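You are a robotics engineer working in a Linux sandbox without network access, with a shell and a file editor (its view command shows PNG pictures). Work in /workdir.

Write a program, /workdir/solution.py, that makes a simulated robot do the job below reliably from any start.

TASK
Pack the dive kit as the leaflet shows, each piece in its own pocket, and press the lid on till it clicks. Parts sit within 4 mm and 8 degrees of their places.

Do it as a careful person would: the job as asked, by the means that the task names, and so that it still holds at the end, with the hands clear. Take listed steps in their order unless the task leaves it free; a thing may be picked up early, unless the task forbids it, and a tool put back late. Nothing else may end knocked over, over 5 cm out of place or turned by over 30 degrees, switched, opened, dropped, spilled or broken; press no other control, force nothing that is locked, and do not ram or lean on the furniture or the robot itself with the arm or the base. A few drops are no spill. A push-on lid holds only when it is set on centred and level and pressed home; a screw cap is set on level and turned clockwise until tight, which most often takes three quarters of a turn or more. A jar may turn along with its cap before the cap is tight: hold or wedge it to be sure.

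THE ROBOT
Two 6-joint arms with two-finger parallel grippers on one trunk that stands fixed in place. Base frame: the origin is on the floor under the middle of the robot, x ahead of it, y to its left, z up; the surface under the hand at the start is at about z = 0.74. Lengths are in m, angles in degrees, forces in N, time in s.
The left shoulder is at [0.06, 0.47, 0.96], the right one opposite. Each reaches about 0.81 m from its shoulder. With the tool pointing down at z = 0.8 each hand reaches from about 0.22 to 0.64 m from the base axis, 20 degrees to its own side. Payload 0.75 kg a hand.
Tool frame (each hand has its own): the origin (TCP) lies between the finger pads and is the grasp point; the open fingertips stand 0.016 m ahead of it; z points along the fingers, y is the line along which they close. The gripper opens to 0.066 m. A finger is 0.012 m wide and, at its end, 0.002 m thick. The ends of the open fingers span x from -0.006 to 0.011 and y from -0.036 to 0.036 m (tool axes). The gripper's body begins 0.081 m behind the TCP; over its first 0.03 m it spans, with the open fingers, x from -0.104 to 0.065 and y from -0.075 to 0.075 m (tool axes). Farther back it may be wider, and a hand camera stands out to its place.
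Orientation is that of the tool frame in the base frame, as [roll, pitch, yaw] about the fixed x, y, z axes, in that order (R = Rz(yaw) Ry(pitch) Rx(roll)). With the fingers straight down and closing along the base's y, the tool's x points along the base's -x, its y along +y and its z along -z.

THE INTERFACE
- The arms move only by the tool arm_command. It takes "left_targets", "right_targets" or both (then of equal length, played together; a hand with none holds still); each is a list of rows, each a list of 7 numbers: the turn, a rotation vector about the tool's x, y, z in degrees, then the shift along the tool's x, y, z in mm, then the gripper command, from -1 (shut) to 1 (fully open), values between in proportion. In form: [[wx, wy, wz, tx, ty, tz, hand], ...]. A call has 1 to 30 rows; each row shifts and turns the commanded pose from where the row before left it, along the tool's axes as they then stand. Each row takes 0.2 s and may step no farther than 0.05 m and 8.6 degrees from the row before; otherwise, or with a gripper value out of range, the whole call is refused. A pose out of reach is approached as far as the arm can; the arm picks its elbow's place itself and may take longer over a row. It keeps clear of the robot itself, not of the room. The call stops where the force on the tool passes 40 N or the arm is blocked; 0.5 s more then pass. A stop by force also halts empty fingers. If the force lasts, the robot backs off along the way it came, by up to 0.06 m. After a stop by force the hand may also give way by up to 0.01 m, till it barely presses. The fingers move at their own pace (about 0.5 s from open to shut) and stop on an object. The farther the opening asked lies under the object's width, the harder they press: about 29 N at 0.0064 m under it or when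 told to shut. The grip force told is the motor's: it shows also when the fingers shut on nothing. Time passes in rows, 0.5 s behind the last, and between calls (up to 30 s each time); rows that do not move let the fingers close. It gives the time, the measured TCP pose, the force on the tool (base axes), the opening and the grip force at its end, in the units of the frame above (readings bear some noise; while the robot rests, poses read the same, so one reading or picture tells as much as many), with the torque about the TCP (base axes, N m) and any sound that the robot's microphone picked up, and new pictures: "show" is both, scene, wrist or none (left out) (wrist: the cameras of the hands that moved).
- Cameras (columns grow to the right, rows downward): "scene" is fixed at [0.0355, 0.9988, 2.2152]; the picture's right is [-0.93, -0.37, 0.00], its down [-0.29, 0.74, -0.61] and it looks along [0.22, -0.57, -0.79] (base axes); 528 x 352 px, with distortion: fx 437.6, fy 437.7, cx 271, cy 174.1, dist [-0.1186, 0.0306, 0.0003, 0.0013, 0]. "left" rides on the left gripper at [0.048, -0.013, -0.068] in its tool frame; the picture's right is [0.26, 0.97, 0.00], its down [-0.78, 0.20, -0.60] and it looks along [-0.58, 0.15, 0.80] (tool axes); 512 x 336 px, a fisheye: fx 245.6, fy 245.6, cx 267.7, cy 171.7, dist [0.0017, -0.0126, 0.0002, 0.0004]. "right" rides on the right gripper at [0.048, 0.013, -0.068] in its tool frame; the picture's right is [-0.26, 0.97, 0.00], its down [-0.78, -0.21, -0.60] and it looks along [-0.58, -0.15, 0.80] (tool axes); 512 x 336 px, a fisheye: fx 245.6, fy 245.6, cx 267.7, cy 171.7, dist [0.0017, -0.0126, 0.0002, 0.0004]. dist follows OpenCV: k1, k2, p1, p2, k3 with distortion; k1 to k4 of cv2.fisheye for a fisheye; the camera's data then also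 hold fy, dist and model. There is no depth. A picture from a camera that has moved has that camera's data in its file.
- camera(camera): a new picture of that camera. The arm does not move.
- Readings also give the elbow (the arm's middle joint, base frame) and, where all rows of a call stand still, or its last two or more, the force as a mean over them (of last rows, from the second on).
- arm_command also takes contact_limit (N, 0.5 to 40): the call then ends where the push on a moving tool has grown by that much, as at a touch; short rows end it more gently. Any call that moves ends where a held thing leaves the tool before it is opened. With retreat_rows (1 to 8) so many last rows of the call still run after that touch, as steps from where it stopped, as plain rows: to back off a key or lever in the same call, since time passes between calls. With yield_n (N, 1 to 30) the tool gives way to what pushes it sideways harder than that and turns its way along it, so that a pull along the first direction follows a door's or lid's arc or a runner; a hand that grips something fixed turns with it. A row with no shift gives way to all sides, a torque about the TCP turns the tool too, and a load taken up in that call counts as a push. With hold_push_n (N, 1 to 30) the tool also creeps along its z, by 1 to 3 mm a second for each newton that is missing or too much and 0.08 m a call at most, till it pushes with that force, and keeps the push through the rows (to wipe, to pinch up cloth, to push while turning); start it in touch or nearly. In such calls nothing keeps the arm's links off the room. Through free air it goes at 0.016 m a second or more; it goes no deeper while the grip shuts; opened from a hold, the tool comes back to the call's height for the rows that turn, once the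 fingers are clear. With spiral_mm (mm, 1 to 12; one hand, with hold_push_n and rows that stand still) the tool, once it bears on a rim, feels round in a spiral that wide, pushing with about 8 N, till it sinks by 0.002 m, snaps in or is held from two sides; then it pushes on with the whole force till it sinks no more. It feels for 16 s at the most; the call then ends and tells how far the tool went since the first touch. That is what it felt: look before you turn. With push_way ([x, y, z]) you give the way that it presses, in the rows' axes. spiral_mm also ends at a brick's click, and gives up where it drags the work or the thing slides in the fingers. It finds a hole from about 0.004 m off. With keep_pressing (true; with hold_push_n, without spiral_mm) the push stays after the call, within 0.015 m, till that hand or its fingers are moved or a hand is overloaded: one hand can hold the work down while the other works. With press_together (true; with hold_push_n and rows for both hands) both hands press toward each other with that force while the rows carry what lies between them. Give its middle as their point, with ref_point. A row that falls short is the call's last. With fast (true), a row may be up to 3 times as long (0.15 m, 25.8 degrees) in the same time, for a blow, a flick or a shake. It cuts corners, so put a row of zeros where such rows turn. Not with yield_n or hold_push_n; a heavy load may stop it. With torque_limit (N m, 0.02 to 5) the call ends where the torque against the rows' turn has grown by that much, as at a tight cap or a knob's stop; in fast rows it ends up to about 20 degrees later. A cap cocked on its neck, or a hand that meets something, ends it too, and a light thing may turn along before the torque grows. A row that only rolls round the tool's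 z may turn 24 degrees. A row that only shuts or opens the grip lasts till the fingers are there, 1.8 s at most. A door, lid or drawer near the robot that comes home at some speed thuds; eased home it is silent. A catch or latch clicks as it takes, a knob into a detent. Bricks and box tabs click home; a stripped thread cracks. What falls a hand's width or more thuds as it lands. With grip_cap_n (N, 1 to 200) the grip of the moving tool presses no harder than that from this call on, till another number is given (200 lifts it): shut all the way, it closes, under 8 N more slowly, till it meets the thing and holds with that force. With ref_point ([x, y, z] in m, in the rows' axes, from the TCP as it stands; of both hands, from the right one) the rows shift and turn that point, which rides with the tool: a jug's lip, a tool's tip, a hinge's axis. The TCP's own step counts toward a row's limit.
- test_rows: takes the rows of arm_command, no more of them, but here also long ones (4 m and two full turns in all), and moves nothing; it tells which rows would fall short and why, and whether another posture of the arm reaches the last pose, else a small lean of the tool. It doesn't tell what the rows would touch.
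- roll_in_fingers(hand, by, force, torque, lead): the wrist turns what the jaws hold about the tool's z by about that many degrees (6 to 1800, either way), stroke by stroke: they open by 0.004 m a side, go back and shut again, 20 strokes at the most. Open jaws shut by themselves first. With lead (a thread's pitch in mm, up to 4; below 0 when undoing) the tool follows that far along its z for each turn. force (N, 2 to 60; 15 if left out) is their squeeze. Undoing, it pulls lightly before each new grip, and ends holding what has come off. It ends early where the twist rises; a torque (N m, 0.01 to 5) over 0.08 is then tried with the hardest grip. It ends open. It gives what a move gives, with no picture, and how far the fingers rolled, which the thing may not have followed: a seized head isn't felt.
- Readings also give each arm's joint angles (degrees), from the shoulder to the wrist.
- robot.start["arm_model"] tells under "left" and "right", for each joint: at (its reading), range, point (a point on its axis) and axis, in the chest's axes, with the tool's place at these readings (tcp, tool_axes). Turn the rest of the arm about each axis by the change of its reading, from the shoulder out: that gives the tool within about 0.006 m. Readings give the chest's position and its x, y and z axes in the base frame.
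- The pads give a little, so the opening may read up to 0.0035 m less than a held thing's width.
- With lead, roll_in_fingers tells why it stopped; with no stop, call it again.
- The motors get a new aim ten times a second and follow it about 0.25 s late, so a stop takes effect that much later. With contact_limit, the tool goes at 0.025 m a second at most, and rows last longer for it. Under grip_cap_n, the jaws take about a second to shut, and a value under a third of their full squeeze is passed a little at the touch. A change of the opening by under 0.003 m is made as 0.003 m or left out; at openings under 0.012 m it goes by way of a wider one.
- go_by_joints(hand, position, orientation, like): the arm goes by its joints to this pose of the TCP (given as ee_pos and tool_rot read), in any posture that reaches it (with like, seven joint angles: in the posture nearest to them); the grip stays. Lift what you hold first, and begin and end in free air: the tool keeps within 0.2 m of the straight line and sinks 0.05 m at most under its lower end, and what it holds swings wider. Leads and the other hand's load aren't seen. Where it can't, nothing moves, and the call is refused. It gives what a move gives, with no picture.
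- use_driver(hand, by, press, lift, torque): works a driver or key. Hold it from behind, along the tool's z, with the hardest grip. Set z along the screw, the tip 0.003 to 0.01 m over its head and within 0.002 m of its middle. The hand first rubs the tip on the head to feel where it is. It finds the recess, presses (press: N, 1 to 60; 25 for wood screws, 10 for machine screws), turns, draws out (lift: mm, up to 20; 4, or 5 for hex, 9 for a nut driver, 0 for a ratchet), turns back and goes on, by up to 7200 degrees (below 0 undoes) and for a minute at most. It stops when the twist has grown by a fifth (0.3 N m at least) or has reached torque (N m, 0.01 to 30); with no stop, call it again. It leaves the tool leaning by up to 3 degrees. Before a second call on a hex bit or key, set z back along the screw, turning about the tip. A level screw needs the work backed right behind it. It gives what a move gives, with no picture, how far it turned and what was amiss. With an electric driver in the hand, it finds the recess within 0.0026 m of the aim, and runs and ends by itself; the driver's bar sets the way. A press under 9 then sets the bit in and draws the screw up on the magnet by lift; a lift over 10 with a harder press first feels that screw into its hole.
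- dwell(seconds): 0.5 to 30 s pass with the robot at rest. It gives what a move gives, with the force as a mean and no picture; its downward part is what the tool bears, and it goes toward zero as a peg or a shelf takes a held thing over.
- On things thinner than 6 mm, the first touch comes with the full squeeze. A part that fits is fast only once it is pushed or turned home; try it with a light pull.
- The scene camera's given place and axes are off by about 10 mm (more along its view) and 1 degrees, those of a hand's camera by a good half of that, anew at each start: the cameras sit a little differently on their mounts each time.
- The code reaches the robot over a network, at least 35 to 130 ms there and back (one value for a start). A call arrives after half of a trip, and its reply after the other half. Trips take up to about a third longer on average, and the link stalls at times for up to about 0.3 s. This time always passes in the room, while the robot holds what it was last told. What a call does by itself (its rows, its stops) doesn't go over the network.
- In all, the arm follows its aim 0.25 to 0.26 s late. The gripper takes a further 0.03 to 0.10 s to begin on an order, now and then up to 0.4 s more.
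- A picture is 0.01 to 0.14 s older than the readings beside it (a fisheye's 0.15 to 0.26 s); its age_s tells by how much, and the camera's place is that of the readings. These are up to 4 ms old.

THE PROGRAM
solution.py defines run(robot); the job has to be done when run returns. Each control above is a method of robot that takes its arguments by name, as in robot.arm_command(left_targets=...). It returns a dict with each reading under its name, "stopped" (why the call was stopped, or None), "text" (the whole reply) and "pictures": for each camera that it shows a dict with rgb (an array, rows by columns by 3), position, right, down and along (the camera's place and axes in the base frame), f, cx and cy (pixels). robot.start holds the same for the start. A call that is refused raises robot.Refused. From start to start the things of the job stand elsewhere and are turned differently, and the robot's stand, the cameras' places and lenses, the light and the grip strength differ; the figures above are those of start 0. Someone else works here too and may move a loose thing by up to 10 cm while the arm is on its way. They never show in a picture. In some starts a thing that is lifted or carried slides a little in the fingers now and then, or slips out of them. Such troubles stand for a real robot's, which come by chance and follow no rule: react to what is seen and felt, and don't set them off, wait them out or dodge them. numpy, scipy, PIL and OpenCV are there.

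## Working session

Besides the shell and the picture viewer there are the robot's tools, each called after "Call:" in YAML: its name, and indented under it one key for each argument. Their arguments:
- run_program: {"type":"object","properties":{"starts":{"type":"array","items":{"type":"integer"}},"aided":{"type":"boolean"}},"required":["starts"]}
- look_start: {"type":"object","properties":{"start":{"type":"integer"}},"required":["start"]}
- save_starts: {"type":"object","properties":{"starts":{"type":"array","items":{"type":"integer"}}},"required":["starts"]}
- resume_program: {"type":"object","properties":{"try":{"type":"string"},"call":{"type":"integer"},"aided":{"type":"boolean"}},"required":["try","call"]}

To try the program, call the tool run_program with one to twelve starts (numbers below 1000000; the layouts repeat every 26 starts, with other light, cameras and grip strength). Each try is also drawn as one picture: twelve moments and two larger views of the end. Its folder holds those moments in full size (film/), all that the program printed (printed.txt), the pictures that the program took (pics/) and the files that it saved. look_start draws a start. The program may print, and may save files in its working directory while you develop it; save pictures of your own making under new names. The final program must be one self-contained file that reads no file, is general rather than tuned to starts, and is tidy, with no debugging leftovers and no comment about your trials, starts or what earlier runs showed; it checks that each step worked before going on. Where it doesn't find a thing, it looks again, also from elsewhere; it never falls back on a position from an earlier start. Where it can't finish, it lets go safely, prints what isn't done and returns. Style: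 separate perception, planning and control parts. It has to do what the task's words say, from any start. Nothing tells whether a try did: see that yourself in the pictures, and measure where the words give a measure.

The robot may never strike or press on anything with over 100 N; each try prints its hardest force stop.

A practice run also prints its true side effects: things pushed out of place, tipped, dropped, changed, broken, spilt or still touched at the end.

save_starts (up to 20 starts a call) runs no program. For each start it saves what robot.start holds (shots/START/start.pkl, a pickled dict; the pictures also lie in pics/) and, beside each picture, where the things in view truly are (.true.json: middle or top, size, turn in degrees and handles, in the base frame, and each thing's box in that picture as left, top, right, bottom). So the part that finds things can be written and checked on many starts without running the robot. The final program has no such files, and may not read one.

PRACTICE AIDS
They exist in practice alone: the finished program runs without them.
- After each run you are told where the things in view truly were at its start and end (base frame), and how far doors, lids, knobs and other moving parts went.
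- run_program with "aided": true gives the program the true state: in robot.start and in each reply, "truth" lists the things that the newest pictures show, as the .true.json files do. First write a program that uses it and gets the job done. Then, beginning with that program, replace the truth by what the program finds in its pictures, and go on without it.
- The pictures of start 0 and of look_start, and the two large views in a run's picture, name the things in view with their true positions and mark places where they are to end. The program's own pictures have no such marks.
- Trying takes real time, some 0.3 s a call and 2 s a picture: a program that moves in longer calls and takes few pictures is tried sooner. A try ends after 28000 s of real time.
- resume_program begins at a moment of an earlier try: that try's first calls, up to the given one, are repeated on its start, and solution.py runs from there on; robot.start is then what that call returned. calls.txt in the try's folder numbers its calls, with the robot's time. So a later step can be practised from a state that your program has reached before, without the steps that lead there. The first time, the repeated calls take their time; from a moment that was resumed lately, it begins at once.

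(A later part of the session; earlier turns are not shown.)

```bash
cd /workdir; cat src/36_parts.py src/40_motion.py
```

```text
# ======================================================================
# Perception: the parts on the table
# ======================================================================

SURE, FOUND, GONE = 0.76, 0.58, 0.3     # fit qualities at which a part is there, likely there, or not
LEVEL = spread(8, 8, 0.5, 0.3, 0.3, 10)
RESTING = spread(6, 6, 3, 6, 6, 10)
ANY_WAY_UP = pose(turn=Rotation.random(500, random_state=0).as_rotvec(degrees=True))


def needed(kind):
    return 1 if kind is LID else len(POCKETS[kind.name])


def telltale(view, pixels, tone, levels):
    """How much the pixels look like a part of a tone, and unlike the tops at these levels.

    Pale parts have dark patches too. The foam is dark; the rack and the screw block are white.
    """
    colour = view.sample(pixels)
    if tone in HUES:
        return tone_match(colour, tone)
    dark = tone_match(colour, DARK) * (levels <= BOARD_TOP if tone != DARK else levels < FOAM_TOP)
    if tone == DARK:
        return dark
    brighter = colour.min(-1) - view.sample(pixels, view.background)[..., 0]
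    pale = tone_match(colour, WHITE) * ((levels <= BOARD_TOP) | (levels >= FOAM_TOP))
    return np.maximum(ramp(brighter, 0.1, 0.25) * pale, dark)


class Bench:
    """What is known about the things on the table."""

    def __init__(self, case):
        self.frame = self.case = case       # the case has a little play in its fixture
        self.leaflet = (LEAFLET_ROOM, case)
        self.parts = []
        self.lost = []                      # where parts were before they went missing
        self.blocked = []                   # places where a part could not be put down

    def screens(self, but=None):
        """All that stands on the table, as pairs of a body and its pose."""
        return ([(body, self.frame) for body in (CRADLE, RACK, SCREW_BLOCK)]
                + [(CASE, self.case), self.leaflet]
                + [(part.kind.shape, part.pose) for part in self.parts if part is not but])

    def obstacles(self, but=None):
        return ([(body, self.frame) for body in (TABLE, BOARD, SIDE_WALL)] + [(TRUNK, np.eye(4))]
                + self.screens(but))

    def level(self, points):
        """Height of the top, or the floor of the pocket or slot, that lies under each point."""
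        local = carry(inverse(self.frame), points)[..., :2]
        height = np.zeros(local.shape[:-1])
        pockets = itertools.chain(*POCKETS.values())
        for body, hollows in ((TABLE, ()), (BOARD, ()), (SCREW_BLOCK, ()), (RACK, SLOTS), (CASE, pockets)):
            over = ((local > body.low[:2]) & (local < body.high[:2])).all(-1)
            height[over] = body.high[2]
            for hollow in hollows if over.any() else ():
                height[hollow.holds(local)] -= hollow.depth
        return FOAM_TOP + height

    def hover(self, shape, placed):
        """How far a shape is above the tops under it, at a pose or a stack of poses."""
        centres, radii = shape.balls
        points = carry(placed, centres)
        return (points[..., 2] - radii - self.level(points)).min(-1)

    def of_kind(self, kind):
        return [part for part in self.parts if part.kind is kind]

    def missing(self):
        """The kinds that are not all accounted for, those that are easiest to tell first."""
        kinds = [kind for kind in (LID, *KIT) if len(self.of_kind(kind)) < needed(kind)]
        return sorted(kinds, key=lambda kind: (kind.tone not in HUES, -kind.shape.size.prod()))

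    def best_views(self, views, point, but=None, count=3):
        """The nearest of the views that show a place."""
        around = point + level_shifts(15, 15)
        screens = self.screens(but)
        worth = [(view.usable(view.pixels(around)) & ~hidden(view, around, screens)).mean() ** 2
                 / norm(view.camera[:3, 3] - point) for view in views]
        return [views[index] for index in np.argsort(worth)[::-1][:count] if worth[index] > 0.2 * max(worth)]

    def find_leaflet(self, views):
        candidates = self.frame @ pose((50, 210, TABLE_TOP - FOAM_TOP)) @ about(Z_AXIS, np.arange(-24, 25, 4))
        others = [(CASE, self.case)]
        fit = max((fit_shape(LEAFLET, guess, views, (12, 8, 5, 3, 2), LEVEL, others)
                   for _, guess in best_guesses(LEAFLET, candidates, level_shifts(110, 7), views[::2], 7, 2, others)),
                  key=lambda fit: fit.quality)
        if fit.quality > FOUND:
            self.leaflet = (LEAFLET, fit.pose)
        return fit.quality > FOUND

    def ground(self, cell, height):
        """A grid of points at a height over the tops, and which of them are clear of all known things."""
        xs, ys = (np.arange(low, high, cell) for low, high in TABLE_SPAN.T)
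        points = carry(self.frame, at_height(np.dstack(np.meshgrid(xs, ys)).reshape(-1, 2), -1.0))
        over_case = CASE.distance(carry(inverse(self.case), points)) < 0
        points[:, 2] = np.where(over_case, FOAM_TOP, self.level(points)) + height
        free = np.all([body.distance(carry(inverse(placed), points)) > 3 for body, placed in self.screens()], 0)
        return points, free, (len(ys), len(xs))

    def open_ground(self, cell, height):
        points, free, _ = self.ground(cell, height)
        return points[free & (points[:, 2] <= BOARD_TOP + height)]

    def likely_spots(self, kind, views, height, count=8, cell=4.0):
        """Places at a height where the views agree on something of the kind's tone that is not yet known."""
        points, free, size = self.ground(cell, height)
        screens = self.screens()
        votes, voters = np.zeros((2, len(points)))
        for view in views:
            eye = view.camera[:3, 3]
            near = np.flatnonzero(free & (norm(points - eye) < 550))
            if not len(near):
                continue
            pixels = view.pixels(points[near])
            weight = view.usable(pixels) * ramp(norm(points[near] - eye), 550, 200)
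            vote = weight * telltale(view, pixels, kind.tone, points[near, 2] - height)
            sights = points[near[vote > 0]] - eye
            behind = eye + sights * (1 - (height - 2) / sights[:, 2:])
            weight[vote > 0] *= ~hidden(view, behind, screens, 2.0)
            votes[near] += vote * (weight > 0)
            voters[near] += weight
        share = cv2.GaussianBlur((votes / (voters + 0.2)).reshape(size), (0, 0), (3 + 0.15 * kind.grips[0].width) / cell)
        peaks = np.flatnonzero((share == cv2.dilate(share, np.ones((9, 9)))) & (share > 0.15))
        return list(points[peaks[np.argsort(-share.flat[peaks])[:count]]])

    def slot_spots(self):
        """Places over the rack's slots in which nothing is known to stand."""
        spots = carry(self.frame, [(slot.x, slot.y, RACK.high[2] + 8) for slot in SLOTS])
        return [spot for spot in spots if all(norm(part.pose[:3, 3] - spot) > 15 for part in self.parts)]

    def resting_poses(self, kind, spot, rests):
        """The rests, turned every way, on each top about a spot."""
        levels = self.level(spot + level_shifts(12, 6))
        low = levels <= BOARD_TOP
        levels[low] = levels[low].sum() / max(low.sum(), 1)
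        poses = []
        for level, rest in itertools.product(np.unique(levels), rests):
            period = 360 / kind.folds if abs(rest[2, 2]) > 0.9 else 360
            turns = about(Z_AXIS, np.arange(0, period, 7.5 if kind.shape.extent > 50 else 15))
            poses += list(pose((*spot[:2], level - kind.shape.bottom(rest))) @ turns @ rest)
        return np.array(poses)

    def tipped_poses(self, shape, placed):
        """A pose tipped every way, as over an edge, and let down till it touches."""
        tips = [(0, 0, 0, *(tilt * np.array(way)), turn) for tilt in (12, 25)
                for way in circle(2, sides=8) for turn in (-8, 8)]
        poses = nudge(placed, tips)
        poses[:, 2, 3] -= self.hover(shape, poses)
        return poses

    def levelled(self, kind, placed):
        """The nearest pose in which the part lies flat on a top, if there is one."""
        up = kind.nearest_up(placed)
        flat = nudge(placed, (0, 0, 0, *unit(np.cross(up, Z_AXIS)) * angle_between(up, Z_AXIS)))
        drop = self.hover(kind.shape, flat)
        return raised(flat, -drop) if angle_between(up, Z_AXIS) < 14 and abs(drop) < 6 else None

    def fit_resting(self, kind, guess, views, but=None, reaches=(8, 5, 3, 2, 2)):
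        """Fit a part freely, then flat on its top, which stands unless it suits the views worse."""
        others = self.screens(but)
        fit = fit_shape(kind.shape, guess, views, reaches, RESTING, others)
        flat = self.levelled(kind, fit.pose)
        if flat is not None:
            level = fit_shape(kind.shape, flat, views, (3, 2, 2), LEVEL, others)
            if level.quality > fit.quality - 0.06:
                return level
        return fit

    def judged(self, kind, fit, but=None):
        """A fit with less quality if the part would float, topple, stick in something or lie oddly."""
        placed, balls = fit.pose, kind.shape.balls
        others = [(part.kind.shape, part.pose) for part in self.parts if part is not but]
        room = min(clearance(placed[None], balls, others, 5.0)[0], self.hover(kind.shape, placed))
        propped = (np.ptp(self.level(carry(placed, balls[0]))) > 0
                   or clearance(placed[None], balls, self.screens(but), 5.0)[0] < 3)
        askew = 0.0 if propped else ramp(angle_between(kind.nearest_up(placed), Z_AXIS), 5, 10)
        perched = kind.shape.bottom(placed) > BOARD_TOP + 11 and any(
            body.distance(carry(inverse(self.frame), placed[:3, 3] - 25 * Z_AXIS)) < 0
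            for body in (RACK, SCREW_BLOCK))
        slotted = (any(slot.holds(carry(inverse(self.frame), placed[:3, 3])) for slot in SLOTS)
                   and abs(placed[2, 1]) < 0.2)
        odd = kind.nearest_up(placed, usual=True)[2] < 0.8
        pocketed = CASE.distance(carry(inverse(self.case), placed[:3, 3])) < 10
        faults = ramp(room, 2, 10) + ramp(room, -2, -8) + askew + ramp(fit.shown, 0.5, 0.2) * (not pocketed)
        return replace(fit, quality=fit.quality - 0.3 * faults - 0.15 * (perched and not slotted) - 0.08 * odd)

    def best_fit(self, kind, guesses, views, but=None):
        """Of the fits from some guesses, the one that explains most of the views."""
        return strongest(self.judged(kind, self.fit_resting(kind, guess, views, but), but) for guess in guesses)

    def identify(self, kind, spot, views, but=None, thorough=False):
        """The best fit of a kind about a spot; thorough also tries odd ways to lie."""
        views = self.best_views(views, spot, but)
        others, shape = self.screens(but), kind.shape

        def best_of(candidates, reach, count):
            shifts = level_shifts(reach, 3)
            heights = shape.bottom(candidates)[:, None] - self.level(candidates[:, None, :3, 3] + shifts)
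            guesses = best_guesses(shape, candidates, shifts, views, 3, count, others, np.abs(heights - 2) < 11)
            return self.best_fit(kind, [guess for score, guess in guesses if score > 0.1], views, but)

        rests = kind.rests if thorough else kind.rests[:kind.usual_rests]
        reach = 45 if shape.extent > 50 else 12 + 0.4 * shape.extent
        best = best_of(self.resting_poses(kind, spot, rests), reach, 2 + 2 * len(rests))
        if 0.25 < best.quality < 0.8 and kind is not LID:
            best = strongest([best, best_of(self.tipped_poses(shape, best.pose), 9, 4)])
        if thorough and views and best.quality < 0.65 and kind is not LID:
            poses = pose(spot) @ ANY_WAY_UP
            poses[:, 2, 3] -= self.hover(shape, poses)
            best = strongest([best, best_of(poses, 15, 8)])
        return best

    def search(self, views, extra_spots=(), thorough=False):
        """Look for all that is missing."""
        for kind in self.missing() if views else ():
            ranked = itertools.zip_longest(*(self.likely_spots(kind, views, height) for height in kind.probes))
            spots = [spot for spot in itertools.chain(*ranked) if spot is not None][:5 if thorough else 12]
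            slots = self.slot_spots() if kind.shape.size[1] < 12 and not thorough else []
            wanted, fits = needed(kind) - len(self.of_kind(kind)), []
            for spot in [*extra_spots, *slots, *spots]:
                if not any(kind.shape.distance(carry(inverse(fit.pose), spot)) < 4 for fit in fits):
                    fits = self.distinct([*fits, self.identify(kind, spot, views, thorough=thorough)])
                if sum(fit.quality > SURE for fit in fits) >= wanted:
                    break
            self.parts += [Part(kind, fit.pose, quality=fit.quality) for fit in fits[:wanted]]

    def distinct(self, fits):
        """The good fits, best first, without those at the place of a better one or of a known part."""
        places, kept = [part.pose[:3, 3] for part in self.parts], []
        for fit in sorted(fits, key=lambda fit: -fit.quality):
            if fit.quality > FOUND and all(norm(place - fit.pose[:3, 3]) > 10 for place in places):
                places.append(fit.pose[:3, 3])
                kept.append(fit)
        return kept

    def forget(self, part):
        self.parts.remove(part)
        self.lost.append(part.pose[:3, 3])

    def review(self, views, centre, but=None, radius=170.0):
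        """Refit the loose parts about a place, and forget those that the views show to be gone."""
        for part in list(self.parts):
            place = part.pose[:3, 3]
            if part.packed or part is but or norm(place - centre) > radius + part.kind.shape.extent:
                continue
            near = [view for view in views if norm(view.camera[:3, 3] - place) < 400]
            near = self.best_views(near, place, part)
            if near:
                fit = self.fit_resting(part.kind, part.pose, near, part, (5, 3, 2, 2))
                if fit.quality < GONE and fit.shown > 0.5:
                    self.forget(part)
                elif len(near) > 1 and self.judged(part.kind, fit, part).quality > max(FOUND, part.quality - 0.1):
                    part.pose = fit.pose

    def remeasure(self, part, views):
        """Fit a part afresh to near views; tells whether it is there."""
        kind, views = part.kind, self.best_views(views, part.pose[:3, 3], part)
        if not views:
            return False
        fit = self.best_fit(kind, [part.pose], views, part)
        if fit.quality < 0.85:
            other = self.identify(kind, part.pose[:3, 3], views, part, thorough=fit.quality < FOUND)
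            fit = other if other.evidence > 1.05 * fit.evidence else fit
        fit = strongest([fit, self.best_fit(kind, [fit.pose @ flip for flip in kind.flips], views, part)])
        if fit.quality > FOUND - 0.05:
            part.pose, part.quality = fit.pose, fit.quality
        return fit.quality > FOUND - 0.05

    def confirm(self, part, view):
        """Correct a part's pose a little by one view; tells whether it is still there."""
        fit = fit_shape(part.kind.shape, part.pose, [view], (6, 4, 3, 2, 2),
                        spread(1.5, 1.5, 0.6, 1, 1, 2), self.screens(part))
        there = fit.quality > 0.4 and gap(part.pose, fit.pose)[0] < 5
        if there:
            part.pose = fit.pose
        return there

    def refit_case(self, views):
        others = [(part.kind.shape, part.pose) for part in self.parts]
        fit = fit_shape(CASE, self.case, views, (4, 3, 2, 2), spread(1, 1, 0.7, 0.2, 0.2, 0.3), others)
        return fit.pose if fit.quality > 0.45 else self.case

    def mouth(self, seat):
        """A point just over the pocket of a seat."""
        return carry(self.case, (*seat[:2, 3], 6.0))

    def fit_at_seat(self, part, seat, views):
        """Fit a part that ought to be at a seat, a pose in the case's frame."""
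        case = self.refit_case(views)
        seats = case @ seat @ part.kind.twins
        others = [(body, case if body is CASE else placed) for body, placed in self.screens(part)]
        fit = fit_shape(part.kind.shape, seats[gap(seats, part.pose)[1].argmin()], views, (6, 4, 3, 2, 2),
                        spread(1, 1, 1.5, 2, 2, 2), others)
        return replace(fit, pose=self.case @ inverse(case) @ fit.pose)

    def is_at_seat(self, kind, placed, seat):
        seats = self.case @ seat @ kind.twins
        offset = (placed - seats[0])[:3, 3]
        return (norm(offset[:2]) < 3.2 and offset[2] < 3.0 and gap(seats, placed)[1].min() < 11
                and angle_between(placed[:3, 2], Z_AXIS) < 6.5)

    def is_plainly_seated(self, part, seat, views):
        fit = self.fit_at_seat(part, seat, views)
        return fit.quality > 0.72 and fit.shown > 0.15 and self.is_at_seat(part.kind, fit.pose, seat)

    def settle_doubt(self, part, seat, views):
        """Weigh a part's seat against other ways to lie there, and note whether it is packed."""
        fit = self.fit_at_seat(part, seat, views)
        other = self.identify(part.kind, fit.pose[:3, 3], views, part, thorough=fit.quality < 0.45)
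        if other.quality > max(FOUND, fit.quality + 0.05) and other.evidence > 1.2 * fit.evidence:
            fit = other
        part.packed = fit.quality > GONE and self.is_at_seat(part.kind, fit.pose, seat)
        if not part.packed:
            part.pose = fit.pose


def edges_have_left(shape, old, new, before, after):
    """Whether the edges that a move from an old to a new pose would shift are gone from their pixels.

    The poses are in the camera's frame; before and after are views of that camera.
    """
    contour, lens = shape.contour(inverse(old)[:3, 3]), after.lens
    start, end = (lens.pixels(carry(placed, contour.point)) for placed in (old, new))
    across = unit(lens.pixels(carry(old, contour.point + 0.3 * contour.outward)) - start)
    line = start[:, None] + across[:, None] * np.arange(-4, 4.1, 0.5)[:, None]
    then, now = (norm(colour[:, 2:] - colour[:, :-2]) for colour in (before.sample(line), after.sample(line)))
    peak = 3 + then[:, 3:-3].argmax(1)
    then, now = (np.take_along_axis(values, peak[:, None] + np.arange(-3, 4), 1) for values in (then, now))
    telling = ((np.abs(dot(end - start, across)) > 1.5) & after.usable(line).all(1)
               & (then[:, 3] > np.maximum(0.08, then.max(1) - 1e-6)))
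    stayed = now[:, 2:5].max(1) > np.maximum(0.03, now.max(1) - 1e-6)
    return (telling & ~stayed).sum() > 2 + 1.2 * (telling & stayed).sum()


def fit_in_pinch(part, view, tips, skew):
    """The pose of a part that fingers, shutting askew about a point, may have turned towards square."""
    guesses = pose(tips) @ about(Z_AXIS, np.linspace(0, skew, 4)) @ pose(-tips) @ part.pose
    return max((fit_shape(part.kind.shape, guess, [view], prior=spread(3, 3, 1, 2, 2, 5)) for guess in guesses),
               key=lambda fit: fit.quality).pose


def fit_in_hand(shape, view, tool, grasp, earlier):
    """The fit of a held part, and whether it has slid since an earlier view.

    The grasp is the tool's pose in the part's frame at that time.
    """
    believed = tool @ inverse(grasp)
    steady = fit_shape(shape, believed, [view], (5, 4, 3, 2, 2), spread(0.8, 0.5, 0.6, 1, 1.2, 1, axes=tool))
    if steady.quality > 0.85:
        return steady, False
    swings = tool @ pose(TIP, np.outer(np.arange(-48, 49, 6), Y_AXIS)) @ pose(-TIP) @ inverse(grasp)
    slides = level_shifts(16, 2)[:, (0, 2, 1)] @ tool[:3, :3].T
    guesses = [believed] + [guess for _, guess in best_guesses(shape, swings, slides, [view], 2, 3)]
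    prior = spread(5, 0.6, 5, 1.5, 8, 1.5, axes=tool)

    def merit(fit):
        """A fit's quality, less for a long slide, above all an upward one, and nil off the fingers."""
        pinched = carry(inverse(fit.pose) @ tool, TIP - 3 * Z_AXIS)
        slide = carry(tool, TIP - 3 * Z_AXIS) - carry(believed, pinched)
        unlikely = 0.004 * norm(slide) + 0.015 * max(slide[2] - 4, 0) + 0.002 * gap(believed, fit.pose)[1]
        return (fit.quality - unlikely) * (shape.distance(pinched) < 2)

    slid = max((fit_shape(shape, guess, [view], prior=prior) for guess in guesses), key=merit)
    old, new = inverse(view.camera) @ np.array([believed, slid.pose])
    if merit(slid) > max(steady.quality + 0.08, 0.42) and edges_have_left(shape, old, new, earlier, view):
        return slid, True
    return steady, False


# ======================================================================
# Planning: clearance, routes and viewpoints
# ======================================================================

POINTING_DOWN = frame(-X_AXIS, Y_AXIS)


def clearance(tools, balls, obstacles, enough=60.0):
    """For each tool pose, the least distance between the balls and the obstacles."""
    centres, radii = balls
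    points = carry(tools, centres)
    low, high = points.min((0, 1)), points.max((0, 1))
    result = np.full(len(tools), enough)
    for body, placed in obstacles:
        origin = placed[:3, 3]
        if norm(origin - np.clip(origin, low, high)) < body.extent + radii.max() + enough:
            distance = body.distance((points - origin) @ placed[:3, :3]) - radii
            result = np.minimum(result, distance.min(1))
    return result


def tool_line(kinematics, start, end, step=8.0):
    """Joint values that take the tool along a straight line from start (left out) to end."""
    twist = twist_between(start, end)
    count = int(max(norm(twist[:3]) / step, norm(twist[3:]) / 4)) + 1
    return kinematics.joints(nudge(start, np.outer(np.arange(1, count + 1) / count, twist)))


DETOURS = sorted((np.array([waist, -lift, fold, 0, 0, 0]) for waist in (0, -6, 6, -12, 12)
                  for lift, fold in ((0, 0), (3, 0), (6, 0), (10, 0), (15, 0), (16, 14), (26, 22))),
                 key=lambda detour: np.abs(detour).sum())


def climb(kinematics, joints, balls, obstacles, wanted):
    """Joint values from a pose straight up until there is room, as far as the arm reaches."""
    tools = raised(kinematics.tool(joints), np.arange(0, 85, 14))
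    path = np.vstack([joints, kinematics.joints(tools[1:])])
    reached = 1 + np.cumprod(kinematics.margin(path[1:]) > 0).sum()
    room = clearance(tools[:reached], balls, obstacles, wanted)
    return path[:np.argmax(room > room.max() - 2) + 1]


def crossing(kinematics, start, end, balls, obstacles, wanted):
    """A path in joint space, start left out, that bends up and aside enough to keep its distance."""
    ends = kinematics.tool(np.array([start, end]))
    distance, angle = gap(*ends)
    rows = int(max(distance / 30, angle / 6, np.abs(end - start).max() / 7)) + 1
    share = np.linspace(0, 1, 3 * rows + 1)[1:]
    line = start + np.outer(share, end - start)
    bulge = ramp(np.minimum(share, 1 - share), 0, max(0.25, 1.5 / rows))
    needed = np.minimum(wanted, np.interp(share, (0, 1), clearance(ends, balls, obstacles)) - 3 + 10 * bulge)
    best, best_spare = line, -np.inf
    for detour in DETOURS:
        path = line + np.outer(bulge, detour)
        if kinematics.margin(path).min() < min(0, kinematics.margin(line).min()):
            continue
        spare = (clearance(kinematics.tool(path), balls, obstacles) - needed).min()
        if spare > best_spare + 0.5:
            best, best_spare = path, spare
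        if spare >= 0:
            break
    return best[2::3]


def plan_route(kinematics, start, end, balls, obstacles, wanted=25.0):
    """Joint values, a row apart, that lead up, across and down."""
    up, down = (climb(kinematics, joints, balls, obstacles, wanted) for joints in (start, end))
    return np.vstack([up[1:], crossing(kinematics, up[-1], down[-1], balls, obstacles, wanted), down[-2::-1]])


def tool_orientations(tilts=(15, 30, 45)):
    leans = [np.eye(4)] + [about(Z_AXIS, way) @ about(Y_AXIS, -tilt) @ about(Z_AXIS, -way)
                           for tilt in tilts for way in range(0, 360, 45)]
    return np.array([lean @ about(Z_AXIS, yaw) @ POINTING_DOWN
                     for lean in leans for yaw in range(0, 360, 20)])


ORIENTATIONS = tool_orientations()


def viewpoints(arm, target, distance, obstacles, room, angle=20.0):
    """Joint values from which the camera has the target at a distance, just ahead of the fingertips.

    The angle is measured from the tool's axis towards the fingers.
    """
    sight = about(Y_AXIS, -angle)[:3, 2]
    tools = ORIENTATIONS.copy()
    tools[:, :3, 3] = target - tools[:, :3, :3] @ (arm.mount[:3, 3] + distance * sight)
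    joints = arm.kinematics.joints(tools)
    good = ((arm.kinematics.margin(joints) > 7) & (np.abs(joints[:, 3]) < 80) & (np.abs(joints[:, 5]) < 135)
            & (tools[:, 2, :3] @ sight < -0.5))
    if good.any():
        good[good] = clearance(tools[good], gripper_balls(FULL_OPENING), obstacles, room + 1) > room
    return joints[good]


def most_varied(features, count, first=0):
    """Indices of rows that lie as far from each other as may be."""
    chosen = [first]
    while len(chosen) < min(count, len(features)):
        chosen.append(np.min([norm(features - features[index]) for index in chosen], 0).argmax())
    return chosen


def covering_views(arm, points, targets, distance, obstacles, count, eyes=()):
    """Joint values for views of some targets that show all the points, from other places than eyes."""
    joints = np.vstack([viewpoints(arm, target, farther * distance, obstacles, 33.0)
                        for target in targets for farther in ((1,) if len(targets) > 3 else (1, 1.25, 1.6))])
    cameras = arm.kinematics.tool(joints) @ arm.mount
    seen = carry(inverse(cameras), points)
    shown = (arm.lens.within(arm.lens.pixels(seen), arm.clear_pixels(FULL_OPENING))
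             * ramp(norm(seen), 2 * distance, 0.8 * distance))
    handy = 1 - 0.002 * np.abs(joints - arm.joints).max(1)
    unseen, eyes, chosen = np.ones(len(points)), list(eyes), []
    while len(chosen) < min(count, len(joints)):
        fresh = np.prod([ramp(norm(cameras[:, :3, 3] - eye), -10, 0.8 * distance) for eye in eyes], 0)
        chosen.append((shown @ unseen * handy * fresh).argmax())
        eyes.append(cameras[chosen[-1], :3, 3])
        unseen *= 1 - 0.6 * shown[chosen[-1]]
    return joints[chosen]
```

```bash
cd /workdir; cat src/44_grasping.py src/60_arm.py
```

```text
# ======================================================================
# Planning: grasps, and regrasps by way of the work board
# ======================================================================

LIFT = 35.0             # a hand comes and goes straight from this far above its grasp
FINGER_ROOM = 8.0       # the fingers open by this much more than the part's width
SKEW_ROOM = 14.0        # and by this much more again where they come at it askew


@dataclass
class Grasps(Columns):
    """Poses of the tool in a part's frame, with the widths held and how poor the holds are."""
    tool: np.ndarray
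    width: np.ndarray
    cost: np.ndarray
    spare: np.ndarray       # how far the fingertips may stray along the part's axes and still hold

    def __len__(self):
        return len(self.cost)

    def skewed(self, shape, axis, angle):
        """The same, turned about an axis through the fingertips and opened wider to make up for it."""
        if not angle:
            return self
        tool = nudge(self.tool @ pose(TIP), (0, 0, 0, *(angle * axis))) @ pose(-TIP)
        square, askew = self.tool[:, :3, 1], tool[:, :3, 1]
        stray = np.abs(askew / dot(askew, square)[:, None] - square) * self.width[:, None] / 2
        width = self.width + SKEW_ROOM
        good = (stray <= self.spare).all(1)
        good[good] = hand_clearance(tool[good], width[good], [(shape, np.eye(4))]) > 2.0
        return Grasps(tool, width, np.where(good, self.cost + 0.4 * abs(angle), np.inf), self.spare)


def opening_for(width):
    return min(width + FINGER_ROOM, FULL_OPENING)


def hand_clearance(tools, widths, obstacles, enough=12.0):
    """clearance for hands that are open for grasps of various widths."""
    result = np.empty(len(tools))
    for width in np.unique(widths):
        chosen = np.flatnonzero(widths == width)
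        for some in np.array_split(chosen, len(chosen) // 500 + 1):
            result[some] = clearance(tools[some], gripper_balls(opening_for(width)), obstacles, enough)
    return result


def tip_places(low, high):
    """Where along one side of a grip the fingertips may go."""
    middle, half = (low + high) / 2, (high - low) / 2
    if half < 4:
        places = [half / 2]
    elif half < 25:
        places = [half - inset for inset in (4.5, 7, 10, 14) if inset < half - 1]
    else:
        places = [offset for offset in (10, 17, 24) if offset <= half - 7]
    return middle + np.array([0.0, *places, *np.negative(places)])


def grasps_at(grip, shape):
    """The grasps at a grip in which nothing of the hand but the fingers' ends meets the part."""
    low, high = np.array(grip.low, float), np.array(grip.high, float)
    across = np.eye(3)[grip.axis]
    tips = np.array(list(itertools.product(*(
        [grip.middle[axis]] if axis == grip.axis else tip_places(low[axis], high[axis])
        for axis in range(3)))))
    flat = across == 0
    insets = np.minimum(tips - low, high - tips)
    inset, spare = insets[:, flat].min(1), np.maximum(insets - 3, 0.5)
    lever = norm((tips * flat)[:, :2])
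    found = []
    for angle, roll in itertools.product(range(0, 360, 5), (0, 180)):
        facing = about(across, angle) @ frame(np.roll(across, 1), across) @ about(Z_AXIS, roll)
        way = facing[:3, 2][flat]
        behind = np.where(way > 0, low[flat], high[flat]) - tips[:, flat]
        depth = np.abs(behind / (way + 1e-9)).min(1)
        cost = grip.cost + 2 * ramp(depth, 14, 3) ** 2 + ramp(inset, 8, 3) + 0.06 * lever
        widths = np.full(len(tips), float(grip.width))
        found.append(Grasps(pose(tips) @ facing @ pose(-TIP), widths, cost, spare)[depth < 20])
    grasps = Grasps.join(found)
    return grasps[hand_clearance(grasps.tool, grasps.width, [(shape, np.eye(4))]) > grip.room]


def posture_cost(kinematics, tools):
    """How awkward it is for an arm to work at the tool poses; infinite where it cannot."""
    joints = kinematics.joints(tools)
    margin = kinematics.margin(joints)
    good = (margin > 1.0) & (np.abs(joints[:, 3]) < 110) & (tools[:, 2, 2] < -0.4)
    good[good] = kinematics.margin(kinematics.joints(raised(tools[good], LIFT))) > 0
    cost = (2 * ramp(margin, 12, 2) ** 2 + 4 * ramp(margin, 3.5, 1) + 2 * ramp(joints[:, 4], 30, 8) ** 2
            + ramp(joints[:, 2], 55, 25) + 4 * ramp(joints[:, 2], 42, 22) ** 2
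            + ramp(np.abs(joints[:, 3]), 50, 110) + (1 + tools[:, 2, 2]))
    return np.where(good, cost, np.inf)


def crowding_cost(room):
    return np.where(room > 1.0, 2.5 * ramp(room, 5, 1) ** 2 + 0.5 * ramp(room, 12, 4), np.inf)


@dataclass
class Pickup:
    arm: object
    tool: np.ndarray        # where the tool goes, in the part's frame
    width: float
    opening: float
    skew: float             # about the vertical, from a square grasp to this one


class Transfer:
    """Plans how a part gets to its goal: directly, or by being put down and taken anew.

    The goal is a stack of acceptable poses of the part, each with a cost.
    """

    REGRASP = 7.0
    SKEWS = (0, 8, -8, 15, -15, 22, -22, 30, -30)
    SPOTS = [(x, -146) for x in (-70, -30, 0, 30, 60, 90, 130, 180, 250)] + [(200, -100), (310, -100)]
    LID_SPOTS = [(x, y) for x in (-270, -330) for y in (-90, -30)]

    def __init__(self, part, goals, goal_costs, arms, bench):
        kind = part.kind
        self.kind, self.arms, self.obstacles = kind, arms, bench.obstacles(part)
        self.goals, self.goal_costs = goals, goal_costs
        self.grasps = Grasps.join(grasps_at(grip, kind.shape) for grip in kind.grips)
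        self.finish = [self.at_poses(arm, goals, goal_costs, self.grasps)[0] for arm in arms]
        self.sites, self.site_rests = self.free_sites(bench.frame, bench.blocked)
        self.site_costs = np.where(self.site_rests < kind.usual_rests, 0.0, 3.0) + self.REGRASP
        self.to_go = self.onward(self.finish)
        self.widenings = 0

    def free_sites(self, case, blocked):
        """Poses in which the part can lie on the board clear of everything, and their rests."""
        sites, rests = [], []
        others = [(body, placed) for body, placed in self.obstacles if body not in (TABLE, BOARD)]
        for index, rest in enumerate(self.kind.rests):
            period = 360 / self.kind.folds if abs(rest[2, 2]) > 0.9 else 360
            turned = about(Z_AXIS, np.arange(0, period, 15)) @ rest
            height = BOARD_TOP - FOAM_TOP - self.kind.shape.bottom(rest)
            spots = self.LID_SPOTS if self.kind is LID else self.SPOTS
            poses = np.concatenate([case @ pose((x, y, height)) @ turned for x, y in spots])
            free = poses[clearance(poses, self.kind.shape.balls, others, 12.0) > 8.0]
            for place in blocked:
                free = free[norm(free[:, :2, 3] - place[:2]) > 20]
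            sites.append(free)
            rests.append(np.full(len(free), index))
        return np.concatenate(sites), np.concatenate(rests)

    def at_poses(self, arm, poses, costs, grasps):
        """For each grasp, the least cost of having the part at one of the poses, and which one."""
        tools = (poses[:, None] @ grasps.tool).reshape(-1, 4, 4)
        total = np.full(len(tools), np.inf)
        downward = tools[:, 2, 2] < -0.4
        total[downward] = posture_cost(arm.kinematics, tools[downward])
        total = total.reshape(len(poses), -1) + costs[:, None]
        tools = tools.reshape(len(poses), -1, 4, 4)
        return self.least_clear(total, lambda rows, columns: (tools[rows, columns], grasps.width[columns]))

    def least_clear(self, costs, hands, rounds=5):
        """Least cost and its row for each column, checking only the likely rows for collisions."""
        best, best_rows = np.full(costs.shape[1], np.inf), np.zeros(costs.shape[1], int)
        for _ in range(rounds if costs.size else 0):
            columns = np.flatnonzero(costs.min(0) < best)
            rows = costs[:, columns].argmin(0)
            total = costs[rows, columns] + crowding_cost(hand_clearance(*hands(rows, columns), self.obstacles))
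            costs[rows, columns] = np.inf
            better = total < best[columns]
            best[columns[better]], best_rows[columns[better]] = total[better], rows[better]
        return best, best_rows

    def at_sites(self, arm, grasps):
        """Posture costs and twins for all sites (rows) and grasps (columns)."""
        costs = np.full((len(self.sites), len(grasps)), np.inf, np.float32)
        twins = np.zeros(costs.shape, np.int8)
        for rest in np.unique(self.site_rests):
            rows = np.flatnonzero(self.site_rests == rest)
            for index, twin in enumerate(self.kind.twins):
                tools = self.sites[rows[0]] @ twin @ grasps.tool
                columns = np.flatnonzero((tools[:, 2, 2] < -0.4) & (np.abs(tools[:, 2, 1]) < 0.25))
                room = hand_clearance(tools[columns], grasps.width[columns],
                                      [(TABLE, pose((0, 0, FOAM_TOP + BOARD_TOP - TABLE_TOP)))])
                columns = columns[room > 1.0]
                tools = (self.sites[rows, None] @ (twin @ grasps.tool[columns])).reshape(-1, 4, 4)
                cost = posture_cost(arm.kinematics, tools) + 8 * np.abs(tools[:, 2, 1])
                block = np.ix_(rows, columns)
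                cost = cost.reshape(len(rows), len(columns))
                twins[block] = np.where(cost < costs[block], index, twins[block])
                costs[block] = np.minimum(cost, costs[block])
        return costs, twins

    def site_hands(self, grasps, twins, sites, chosen):
        poses = self.sites[sites] @ self.kind.twins[twins[sites, chosen]]
        return poses @ grasps.tool[chosen], grasps.width[chosen]

    def onward(self, holding):
        """Cost to go from lying at each site, given that from each arm's each grasp."""
        result = np.full(len(self.sites), np.inf)
        for arm, onward in zip(self.arms, holding):
            useful = np.isfinite(onward)
            grasps = self.grasps[useful]
            costs, twins = self.at_sites(arm, grasps)
            result = np.minimum(result, self.least_clear(
                (costs + grasps.cost + onward[useful]).T,
                lambda chosen, sites: self.site_hands(grasps, twins, sites, chosen))[0])
        return result + self.site_costs

    def by_sites(self, arm, grasps):
        """For each grasp, the cost to go by way of its best site, and the part's pose there."""
        costs, twins = self.at_sites(arm, grasps)
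        best, sites = self.least_clear(costs + self.to_go[:, None],
                                       lambda sites, chosen: self.site_hands(grasps, twins, sites, chosen))
        return best, self.sites[sites] @ self.kind.twins[twins[sites, np.arange(len(grasps))]]

    def widen(self):
        """Allow for one more regrasp; False once that has been done often enough."""
        self.widenings += 1
        if self.widenings > 3 or not np.isfinite(self.to_go).any():
            return False
        some = np.arange(len(self.grasps))[self.grasps.cost < np.quantile(self.grasps.cost, 0.6)]
        holding = [np.full(len(self.grasps), np.inf) for _ in self.arms]
        for arm, costs in zip(self.arms, holding):
            costs[some] = self.by_sites(arm, self.grasps[some])[0]
        self.to_go = np.minimum(self.to_go, self.onward(holding))
        return True

    def first_grasp(self, placed, shunned=()):
        """The best way to take the part where it lies, if any; shunned tool poses cost more."""
        best, least = None, np.inf
        poses = placed @ self.kind.twins
        for skew in self.SKEWS:
            if least < 0.4 * abs(skew) + self.REGRASP + 3:
                break
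            grasps = self.grasps.skewed(self.kind.shape, placed[2, :3], skew)
            for arm, finish in zip(self.arms, self.finish):
                costs, twins = self.at_poses(arm, poses, np.zeros(len(poses)), grasps)
                tools = poses[twins] @ grasps.tool
                costs += grasps.cost + 3 * np.abs(tools[:, 2, 1])
                for tool in shunned:
                    costs += 3 * ramp(gap(tool, tools)[1], 25, 5)
                chosen = np.flatnonzero(np.isfinite(costs))
                if not len(chosen):
                    continue
                onward = self.by_sites(arm, self.grasps[chosen])[0]
                costs = costs[chosen] + (onward if skew else np.minimum(finish[chosen], onward))
                if costs.min() < least:
                    least, index = costs.min(), chosen[costs.argmin()]
                    best = Pickup(arm, inverse(placed) @ tools[index], self.grasps.width[index],
                                  opening_for(grasps.width[index]), skew)
        return self.first_grasp(placed, shunned) if best is None and self.widen() else best

    def next_place(self, arm, grasp, width, to_goal=True):
        """The pose to bring the part to from a grasp, if any, and whether that is a goal."""
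        held = Grasps(grasp[None], np.array([width]), np.zeros(1), np.zeros((1, 3)))
        (direct,), (goal,) = self.at_poses(arm, self.goals, self.goal_costs, held)
        (indirect,), (site,) = self.by_sites(arm, held)
        if to_goal and direct < indirect:
            return self.goals[goal], True
        if np.isfinite(indirect):
            return site, False
        return self.next_place(arm, grasp, width, to_goal) if self.widen() else (None, False)


def release_poses(kind, seat):
    """Poses from which a part that is let go slides into its seat, and their costs."""
    depth = FOAM_TOP - kind.shape.bottom(seat)
    drops = [0] if kind.lead or kind is LID else [drop for drop in (0, 3, 6, 9) if drop < depth - 5]
    tilts = (0, -4, 4, -7, 7, -10, 10) if 42 < kind.shape.size[1] < 100 else (0,)
    foot = pose((0, 0, kind.shape.low[2]))
    poses, costs = [], []
    for drop, tilt in itertools.product(drops, tilts):
        tilted = seat @ foot @ about(X_AXIS, tilt) @ inverse(foot)
        poses.append(raised(tilted, kind.shape.bottom(seat) + drop - kind.shape.bottom(tilted)) @ kind.twins)
        costs += [0.15 * drop + 0.3 * abs(tilt)] * kind.folds
    return np.concatenate(poses), np.array(costs)


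def squared_up(grasp, planned):
    """A grasp as reached, after the shutting fingers have centred the part and turned it square."""
    x, _, z, lean, swing, _ = twist_between(np.eye(4), inverse(planned @ pose(TIP)) @ grasp @ pose(TIP))
    return planned @ pose(TIP) @ pose((x, 0, z), (np.clip(lean, -3, 3), swing, 0)) @ pose(-TIP)


# ======================================================================
# Control: one arm
# ======================================================================

class Setback(Exception):
    """A step did not work out, and has to be tried anew."""


class Arm:
    """Drives one arm in joint space, making up for the friction of its soft joints."""

    MOST_ROWS = 30
    FRICTION = np.array([0.15, 1.1, 0.35, 0.08, 0.15, 0.12])
    SAG = np.array([0.0, 0.0, 0.25, 0.0, 0.15, 0.0])
    SAG_BY_REACH = np.array([0.0, 0.0028, 0.0, 0.0, 0.0, 0.0])
    COMPLIANCE = np.array([0.24, 0.17, 0.12, 0.4, 0.3, 0.4])      # degrees for each N m
    STICKS_WITHIN = np.array([0.15, 0.12, 0.3, 0.0, 0.0, 0.0])

    def __init__(self, robot, side):
        self.robot, self.side = robot, side
        self.kinematics = Kinematics(side)
        self.grip = FULL_OPENING
        self.clicks = 0
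        self.read(robot.start)
        self.command = self.joints.copy()
        self.trim = np.zeros(6)
        self.load = 0.0     # N that pull the fingertips down; negative for a push against them
        picture = robot.start['pictures'][side]
        self.lens = Lens(picture)
        camera = frame(picture['right'], picture['down'], 1000 * np.array(picture['position']))
        camera[:3, :3] = Rotation.from_matrix(camera[:3, :3]).as_matrix()
        self.mount = inverse(self.reading) @ camera
        self.home = self.kinematics.ideal_joints(
            pose((360, -380 * self.kinematics.sign, 980), (0, -15, 0)) @ POINTING_DOWN)
        self.finger_masks = {}
        self.sightings = []

    def read(self, reply):
        self.reading = pose(1000 * np.array(reply[self.side + '_ee_pos']))
        self.reading[:3, :3] = Rotation.from_euler(
            'xyz', reply[self.side + '_tool_rot'], degrees=True).as_matrix()
        self.joints = self.kinematics.ideal_joints(self.reading)
        if np.isnan(self.joints).any():
            self.joints = np.delete(reply[self.side + '_joint angles'], 2)
        self.opening = 1000 * reply[self.side + '_gripper_width']
        self.clicks += any(sound in line for line in reply['text'].splitlines() if line.startswith('heard')
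                           for sound in ('snap', 'click'))
        self.reply = reply

    @property
    def tool(self):
        return self.kinematics.tool(self.joints)

    def rows(self, commands):
        """Rows for arm_command that lead through the joint commands, split where too long."""
        rows, last = [], self.command
        grip = float(np.clip(2 * self.grip / FULL_OPENING - 1, -1, 1))
        for command in commands:
            for count in itertools.count(1):
                tools = self.kinematics.ideal_tool(np.linspace(last, command, count + 1))
                steps = twist_between(np.eye(4), inverse(tools[:-1]) @ tools[1:])
                if norm(steps[:, :3]).max() < 45 and norm(steps[:, 3:]).max() < 8:
                    break
            rows += [[*step[3:].tolist(), *step[:3].tolist(), grip] for step in steps]
            last = command
        return rows

    def send(self, commands, show=False, **options):
        rows = self.rows(commands)
        self.command = np.array(commands[-1])
        for first in range(0, len(rows), self.MOST_ROWS):
            if show and first + self.MOST_ROWS >= len(rows):
                options['show'] = 'wrist'
            targets = {self.side + '_targets': rows[first:first + self.MOST_ROWS]}
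            self.read(self.robot.arm_command(**targets, **options))
            if self.reply['stopped'] or 'out of reach' in self.reply['text']:
                self.command = self.joints.copy()
                raise Setback(self.reply['stopped'] or 'a pose was out of reach')
        if np.abs(self.joints - self.command).max() > 8:
            raise Setback('the arm did not follow')

    def go_by_joints(self, joints):
        """An absolute move, after which the commanded pose is known exactly."""
        tool = self.kinematics.ideal_tool(joints)
        try:
            self.read(self.robot.go_by_joints(
                hand=self.side, position=(tool[:3, 3] / 1000).tolist(),
                orientation=Rotation.from_matrix(tool[:3, :3]).as_euler('xyz', degrees=True).tolist(),
                like=np.insert(joints, 2, 0.0).tolist()))
        except self.robot.Refused:
            return
        self.command = np.array(joints)

    def relax(self):
        """Command the arm to stay where it is, without pressing on anything."""
        self.go_by_joints(self.joints - self.slack(self.joints, 0))

    def slack(self, joints, direction):
        """How far the joints stay from their command when they last moved in these directions."""
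        frames = np.stack(self.kinematics.chain(joints), -3)
        places = frames[..., :3, 3]
        reach = norm((places[..., 4, :] - self.kinematics.shoulder)[..., :2])[..., None]
        axes = np.einsum('...jab,jb->...ja', frames[..., :6, :3, :3], self.kinematics.axes)
        torques = -self.load * np.cross(axes, places[..., 6:, :] - places[..., :6, :])[..., 2] / 1000
        return (self.SAG + self.SAG_BY_REACH * reach + self.COMPLIANCE * torques + self.trim
                - self.FRICTION * direction)

    def follow(self, path, rest=0, show=False, **options):
        """Lead the joints themselves, not just their commands, along a path."""
        path = np.array(path)
        direction = np.tanh(np.diff(path, axis=0, prepend=[self.joints]) / 0.03)
        commands = list(path - self.slack(path, direction))
        self.send(commands + commands[-1:] * rest, show, **options)

    def step_to(self, target, focus, learning=0.4):
        """One short move towards a tool pose, leaving small errors to the wrist's finer joints.

        The focus is the point of the tool's frame whose place counts most.
        """
        change = self.kinematics.joints(target) - self.joints
        if np.isnan(change).any():
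            raise Setback('out of reach')
        free = np.abs(change) >= self.STICKS_WITHIN
        free[1] &= not -0.6 < change[1] < 0
        if not free.all():
            slopes = self.kinematics.jacobian(self.joints)
            slopes[:3] += np.radians(np.cross(slopes[3:].T, self.tool[:3, :3] @ focus)).T
            weights = np.array([1.0, 1.0, 0.3, 0.5, 0.5, 0.8])
            slopes *= weights[:, None]
            damped = np.vstack([slopes[:, free], 0.1 * np.eye(free.sum())])
            wanted = np.append(weights * self.error(target, focus), np.zeros(free.sum()))
            change = np.zeros(6)
            change[free] = np.linalg.lstsq(damped, wanted, rcond=None)[0]
        goal = self.joints + change
        count = int(np.abs(change).max() / 2.5) + 1
        self.follow(np.linspace(self.joints, goal, count + 1)[1:], rest=1)
        self.trim = np.clip(self.trim + learning * free * np.clip(self.joints - goal, -0.5, 0.5), -1, 1)

    def error(self, target, focus):
        """The twist about the focus that would bring the tool to the target."""
        return twist_between(self.tool @ pose(focus), target @ pose(focus))

    def settle(self, target, focus, sideways, upright, tries):
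        """Step until the focus is within tolerances of its target, which widen from try to try."""
        for attempt in range(tries):
            error, leeway = self.error(target, focus), 1 + 0.15 * attempt
            if norm(error[:2]) < leeway * sideways and abs(error[2]) < leeway * upright and norm(error[3:]) < 1.2:
                break
            self.step_to(target, focus)

    def lower(self, target, focus, step, beyond, learning):
        """Step down to a tool pose, aiming up to beyond below it; the height left if something stops it."""
        aim = height = -self.error(target, focus)[2]
        while height > 1.0 and aim > -beyond:
            aim = max(min(aim, height) - step, -beyond if aim < 1.0 else 0.0)
            self.step_to(raised(target, aim), focus, learning)
            before, height = height, -self.error(target, focus)[2]
            if height - aim > 5.5 and before - height < 1.2:
                break
        return height

    def feel_for_opening(self):
        """Let a held thing that bears on a rim search its way in."""
        self.read(self.robot.arm_command(
            **{self.side + '_targets': self.rows([self.command] * 2)},
            hold_push_n=4, spiral_mm=4, push_way=(-self.tool[2, :3]).tolist()))
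        self.relax()

    def rise(self, height, show=False):
        """Go straight up, as far as the arm reaches."""
        path = tool_line(self.kinematics, self.tool, raised(self.tool, height))
        path = path[np.cumprod(self.kinematics.margin(path) > -1) > 0]
        self.follow(path if len(path) else [self.joints], rest=2, show=show)

    def set_grip(self, opening, show=False):
        self.grip = opening
        self.send([self.command] * 4, show)

    def clear_pixels(self, opening):
        """The part of the picture that the fingers leave free."""
        opening = round(opening)
        if opening not in self.finger_masks:
            self.finger_masks[opening] = self.lens.cover(whole_fingers(opening), inverse(self.mount), 3)
        return self.lens.field & ~self.finger_masks[opening]

    def view(self):
        """The picture that came with the last reply."""
        return View(self.reply['pictures'][self.side]['rgb'], self.lens, self.tool @ self.mount,
                    self.clear_pixels(self.opening), self.joints)
```

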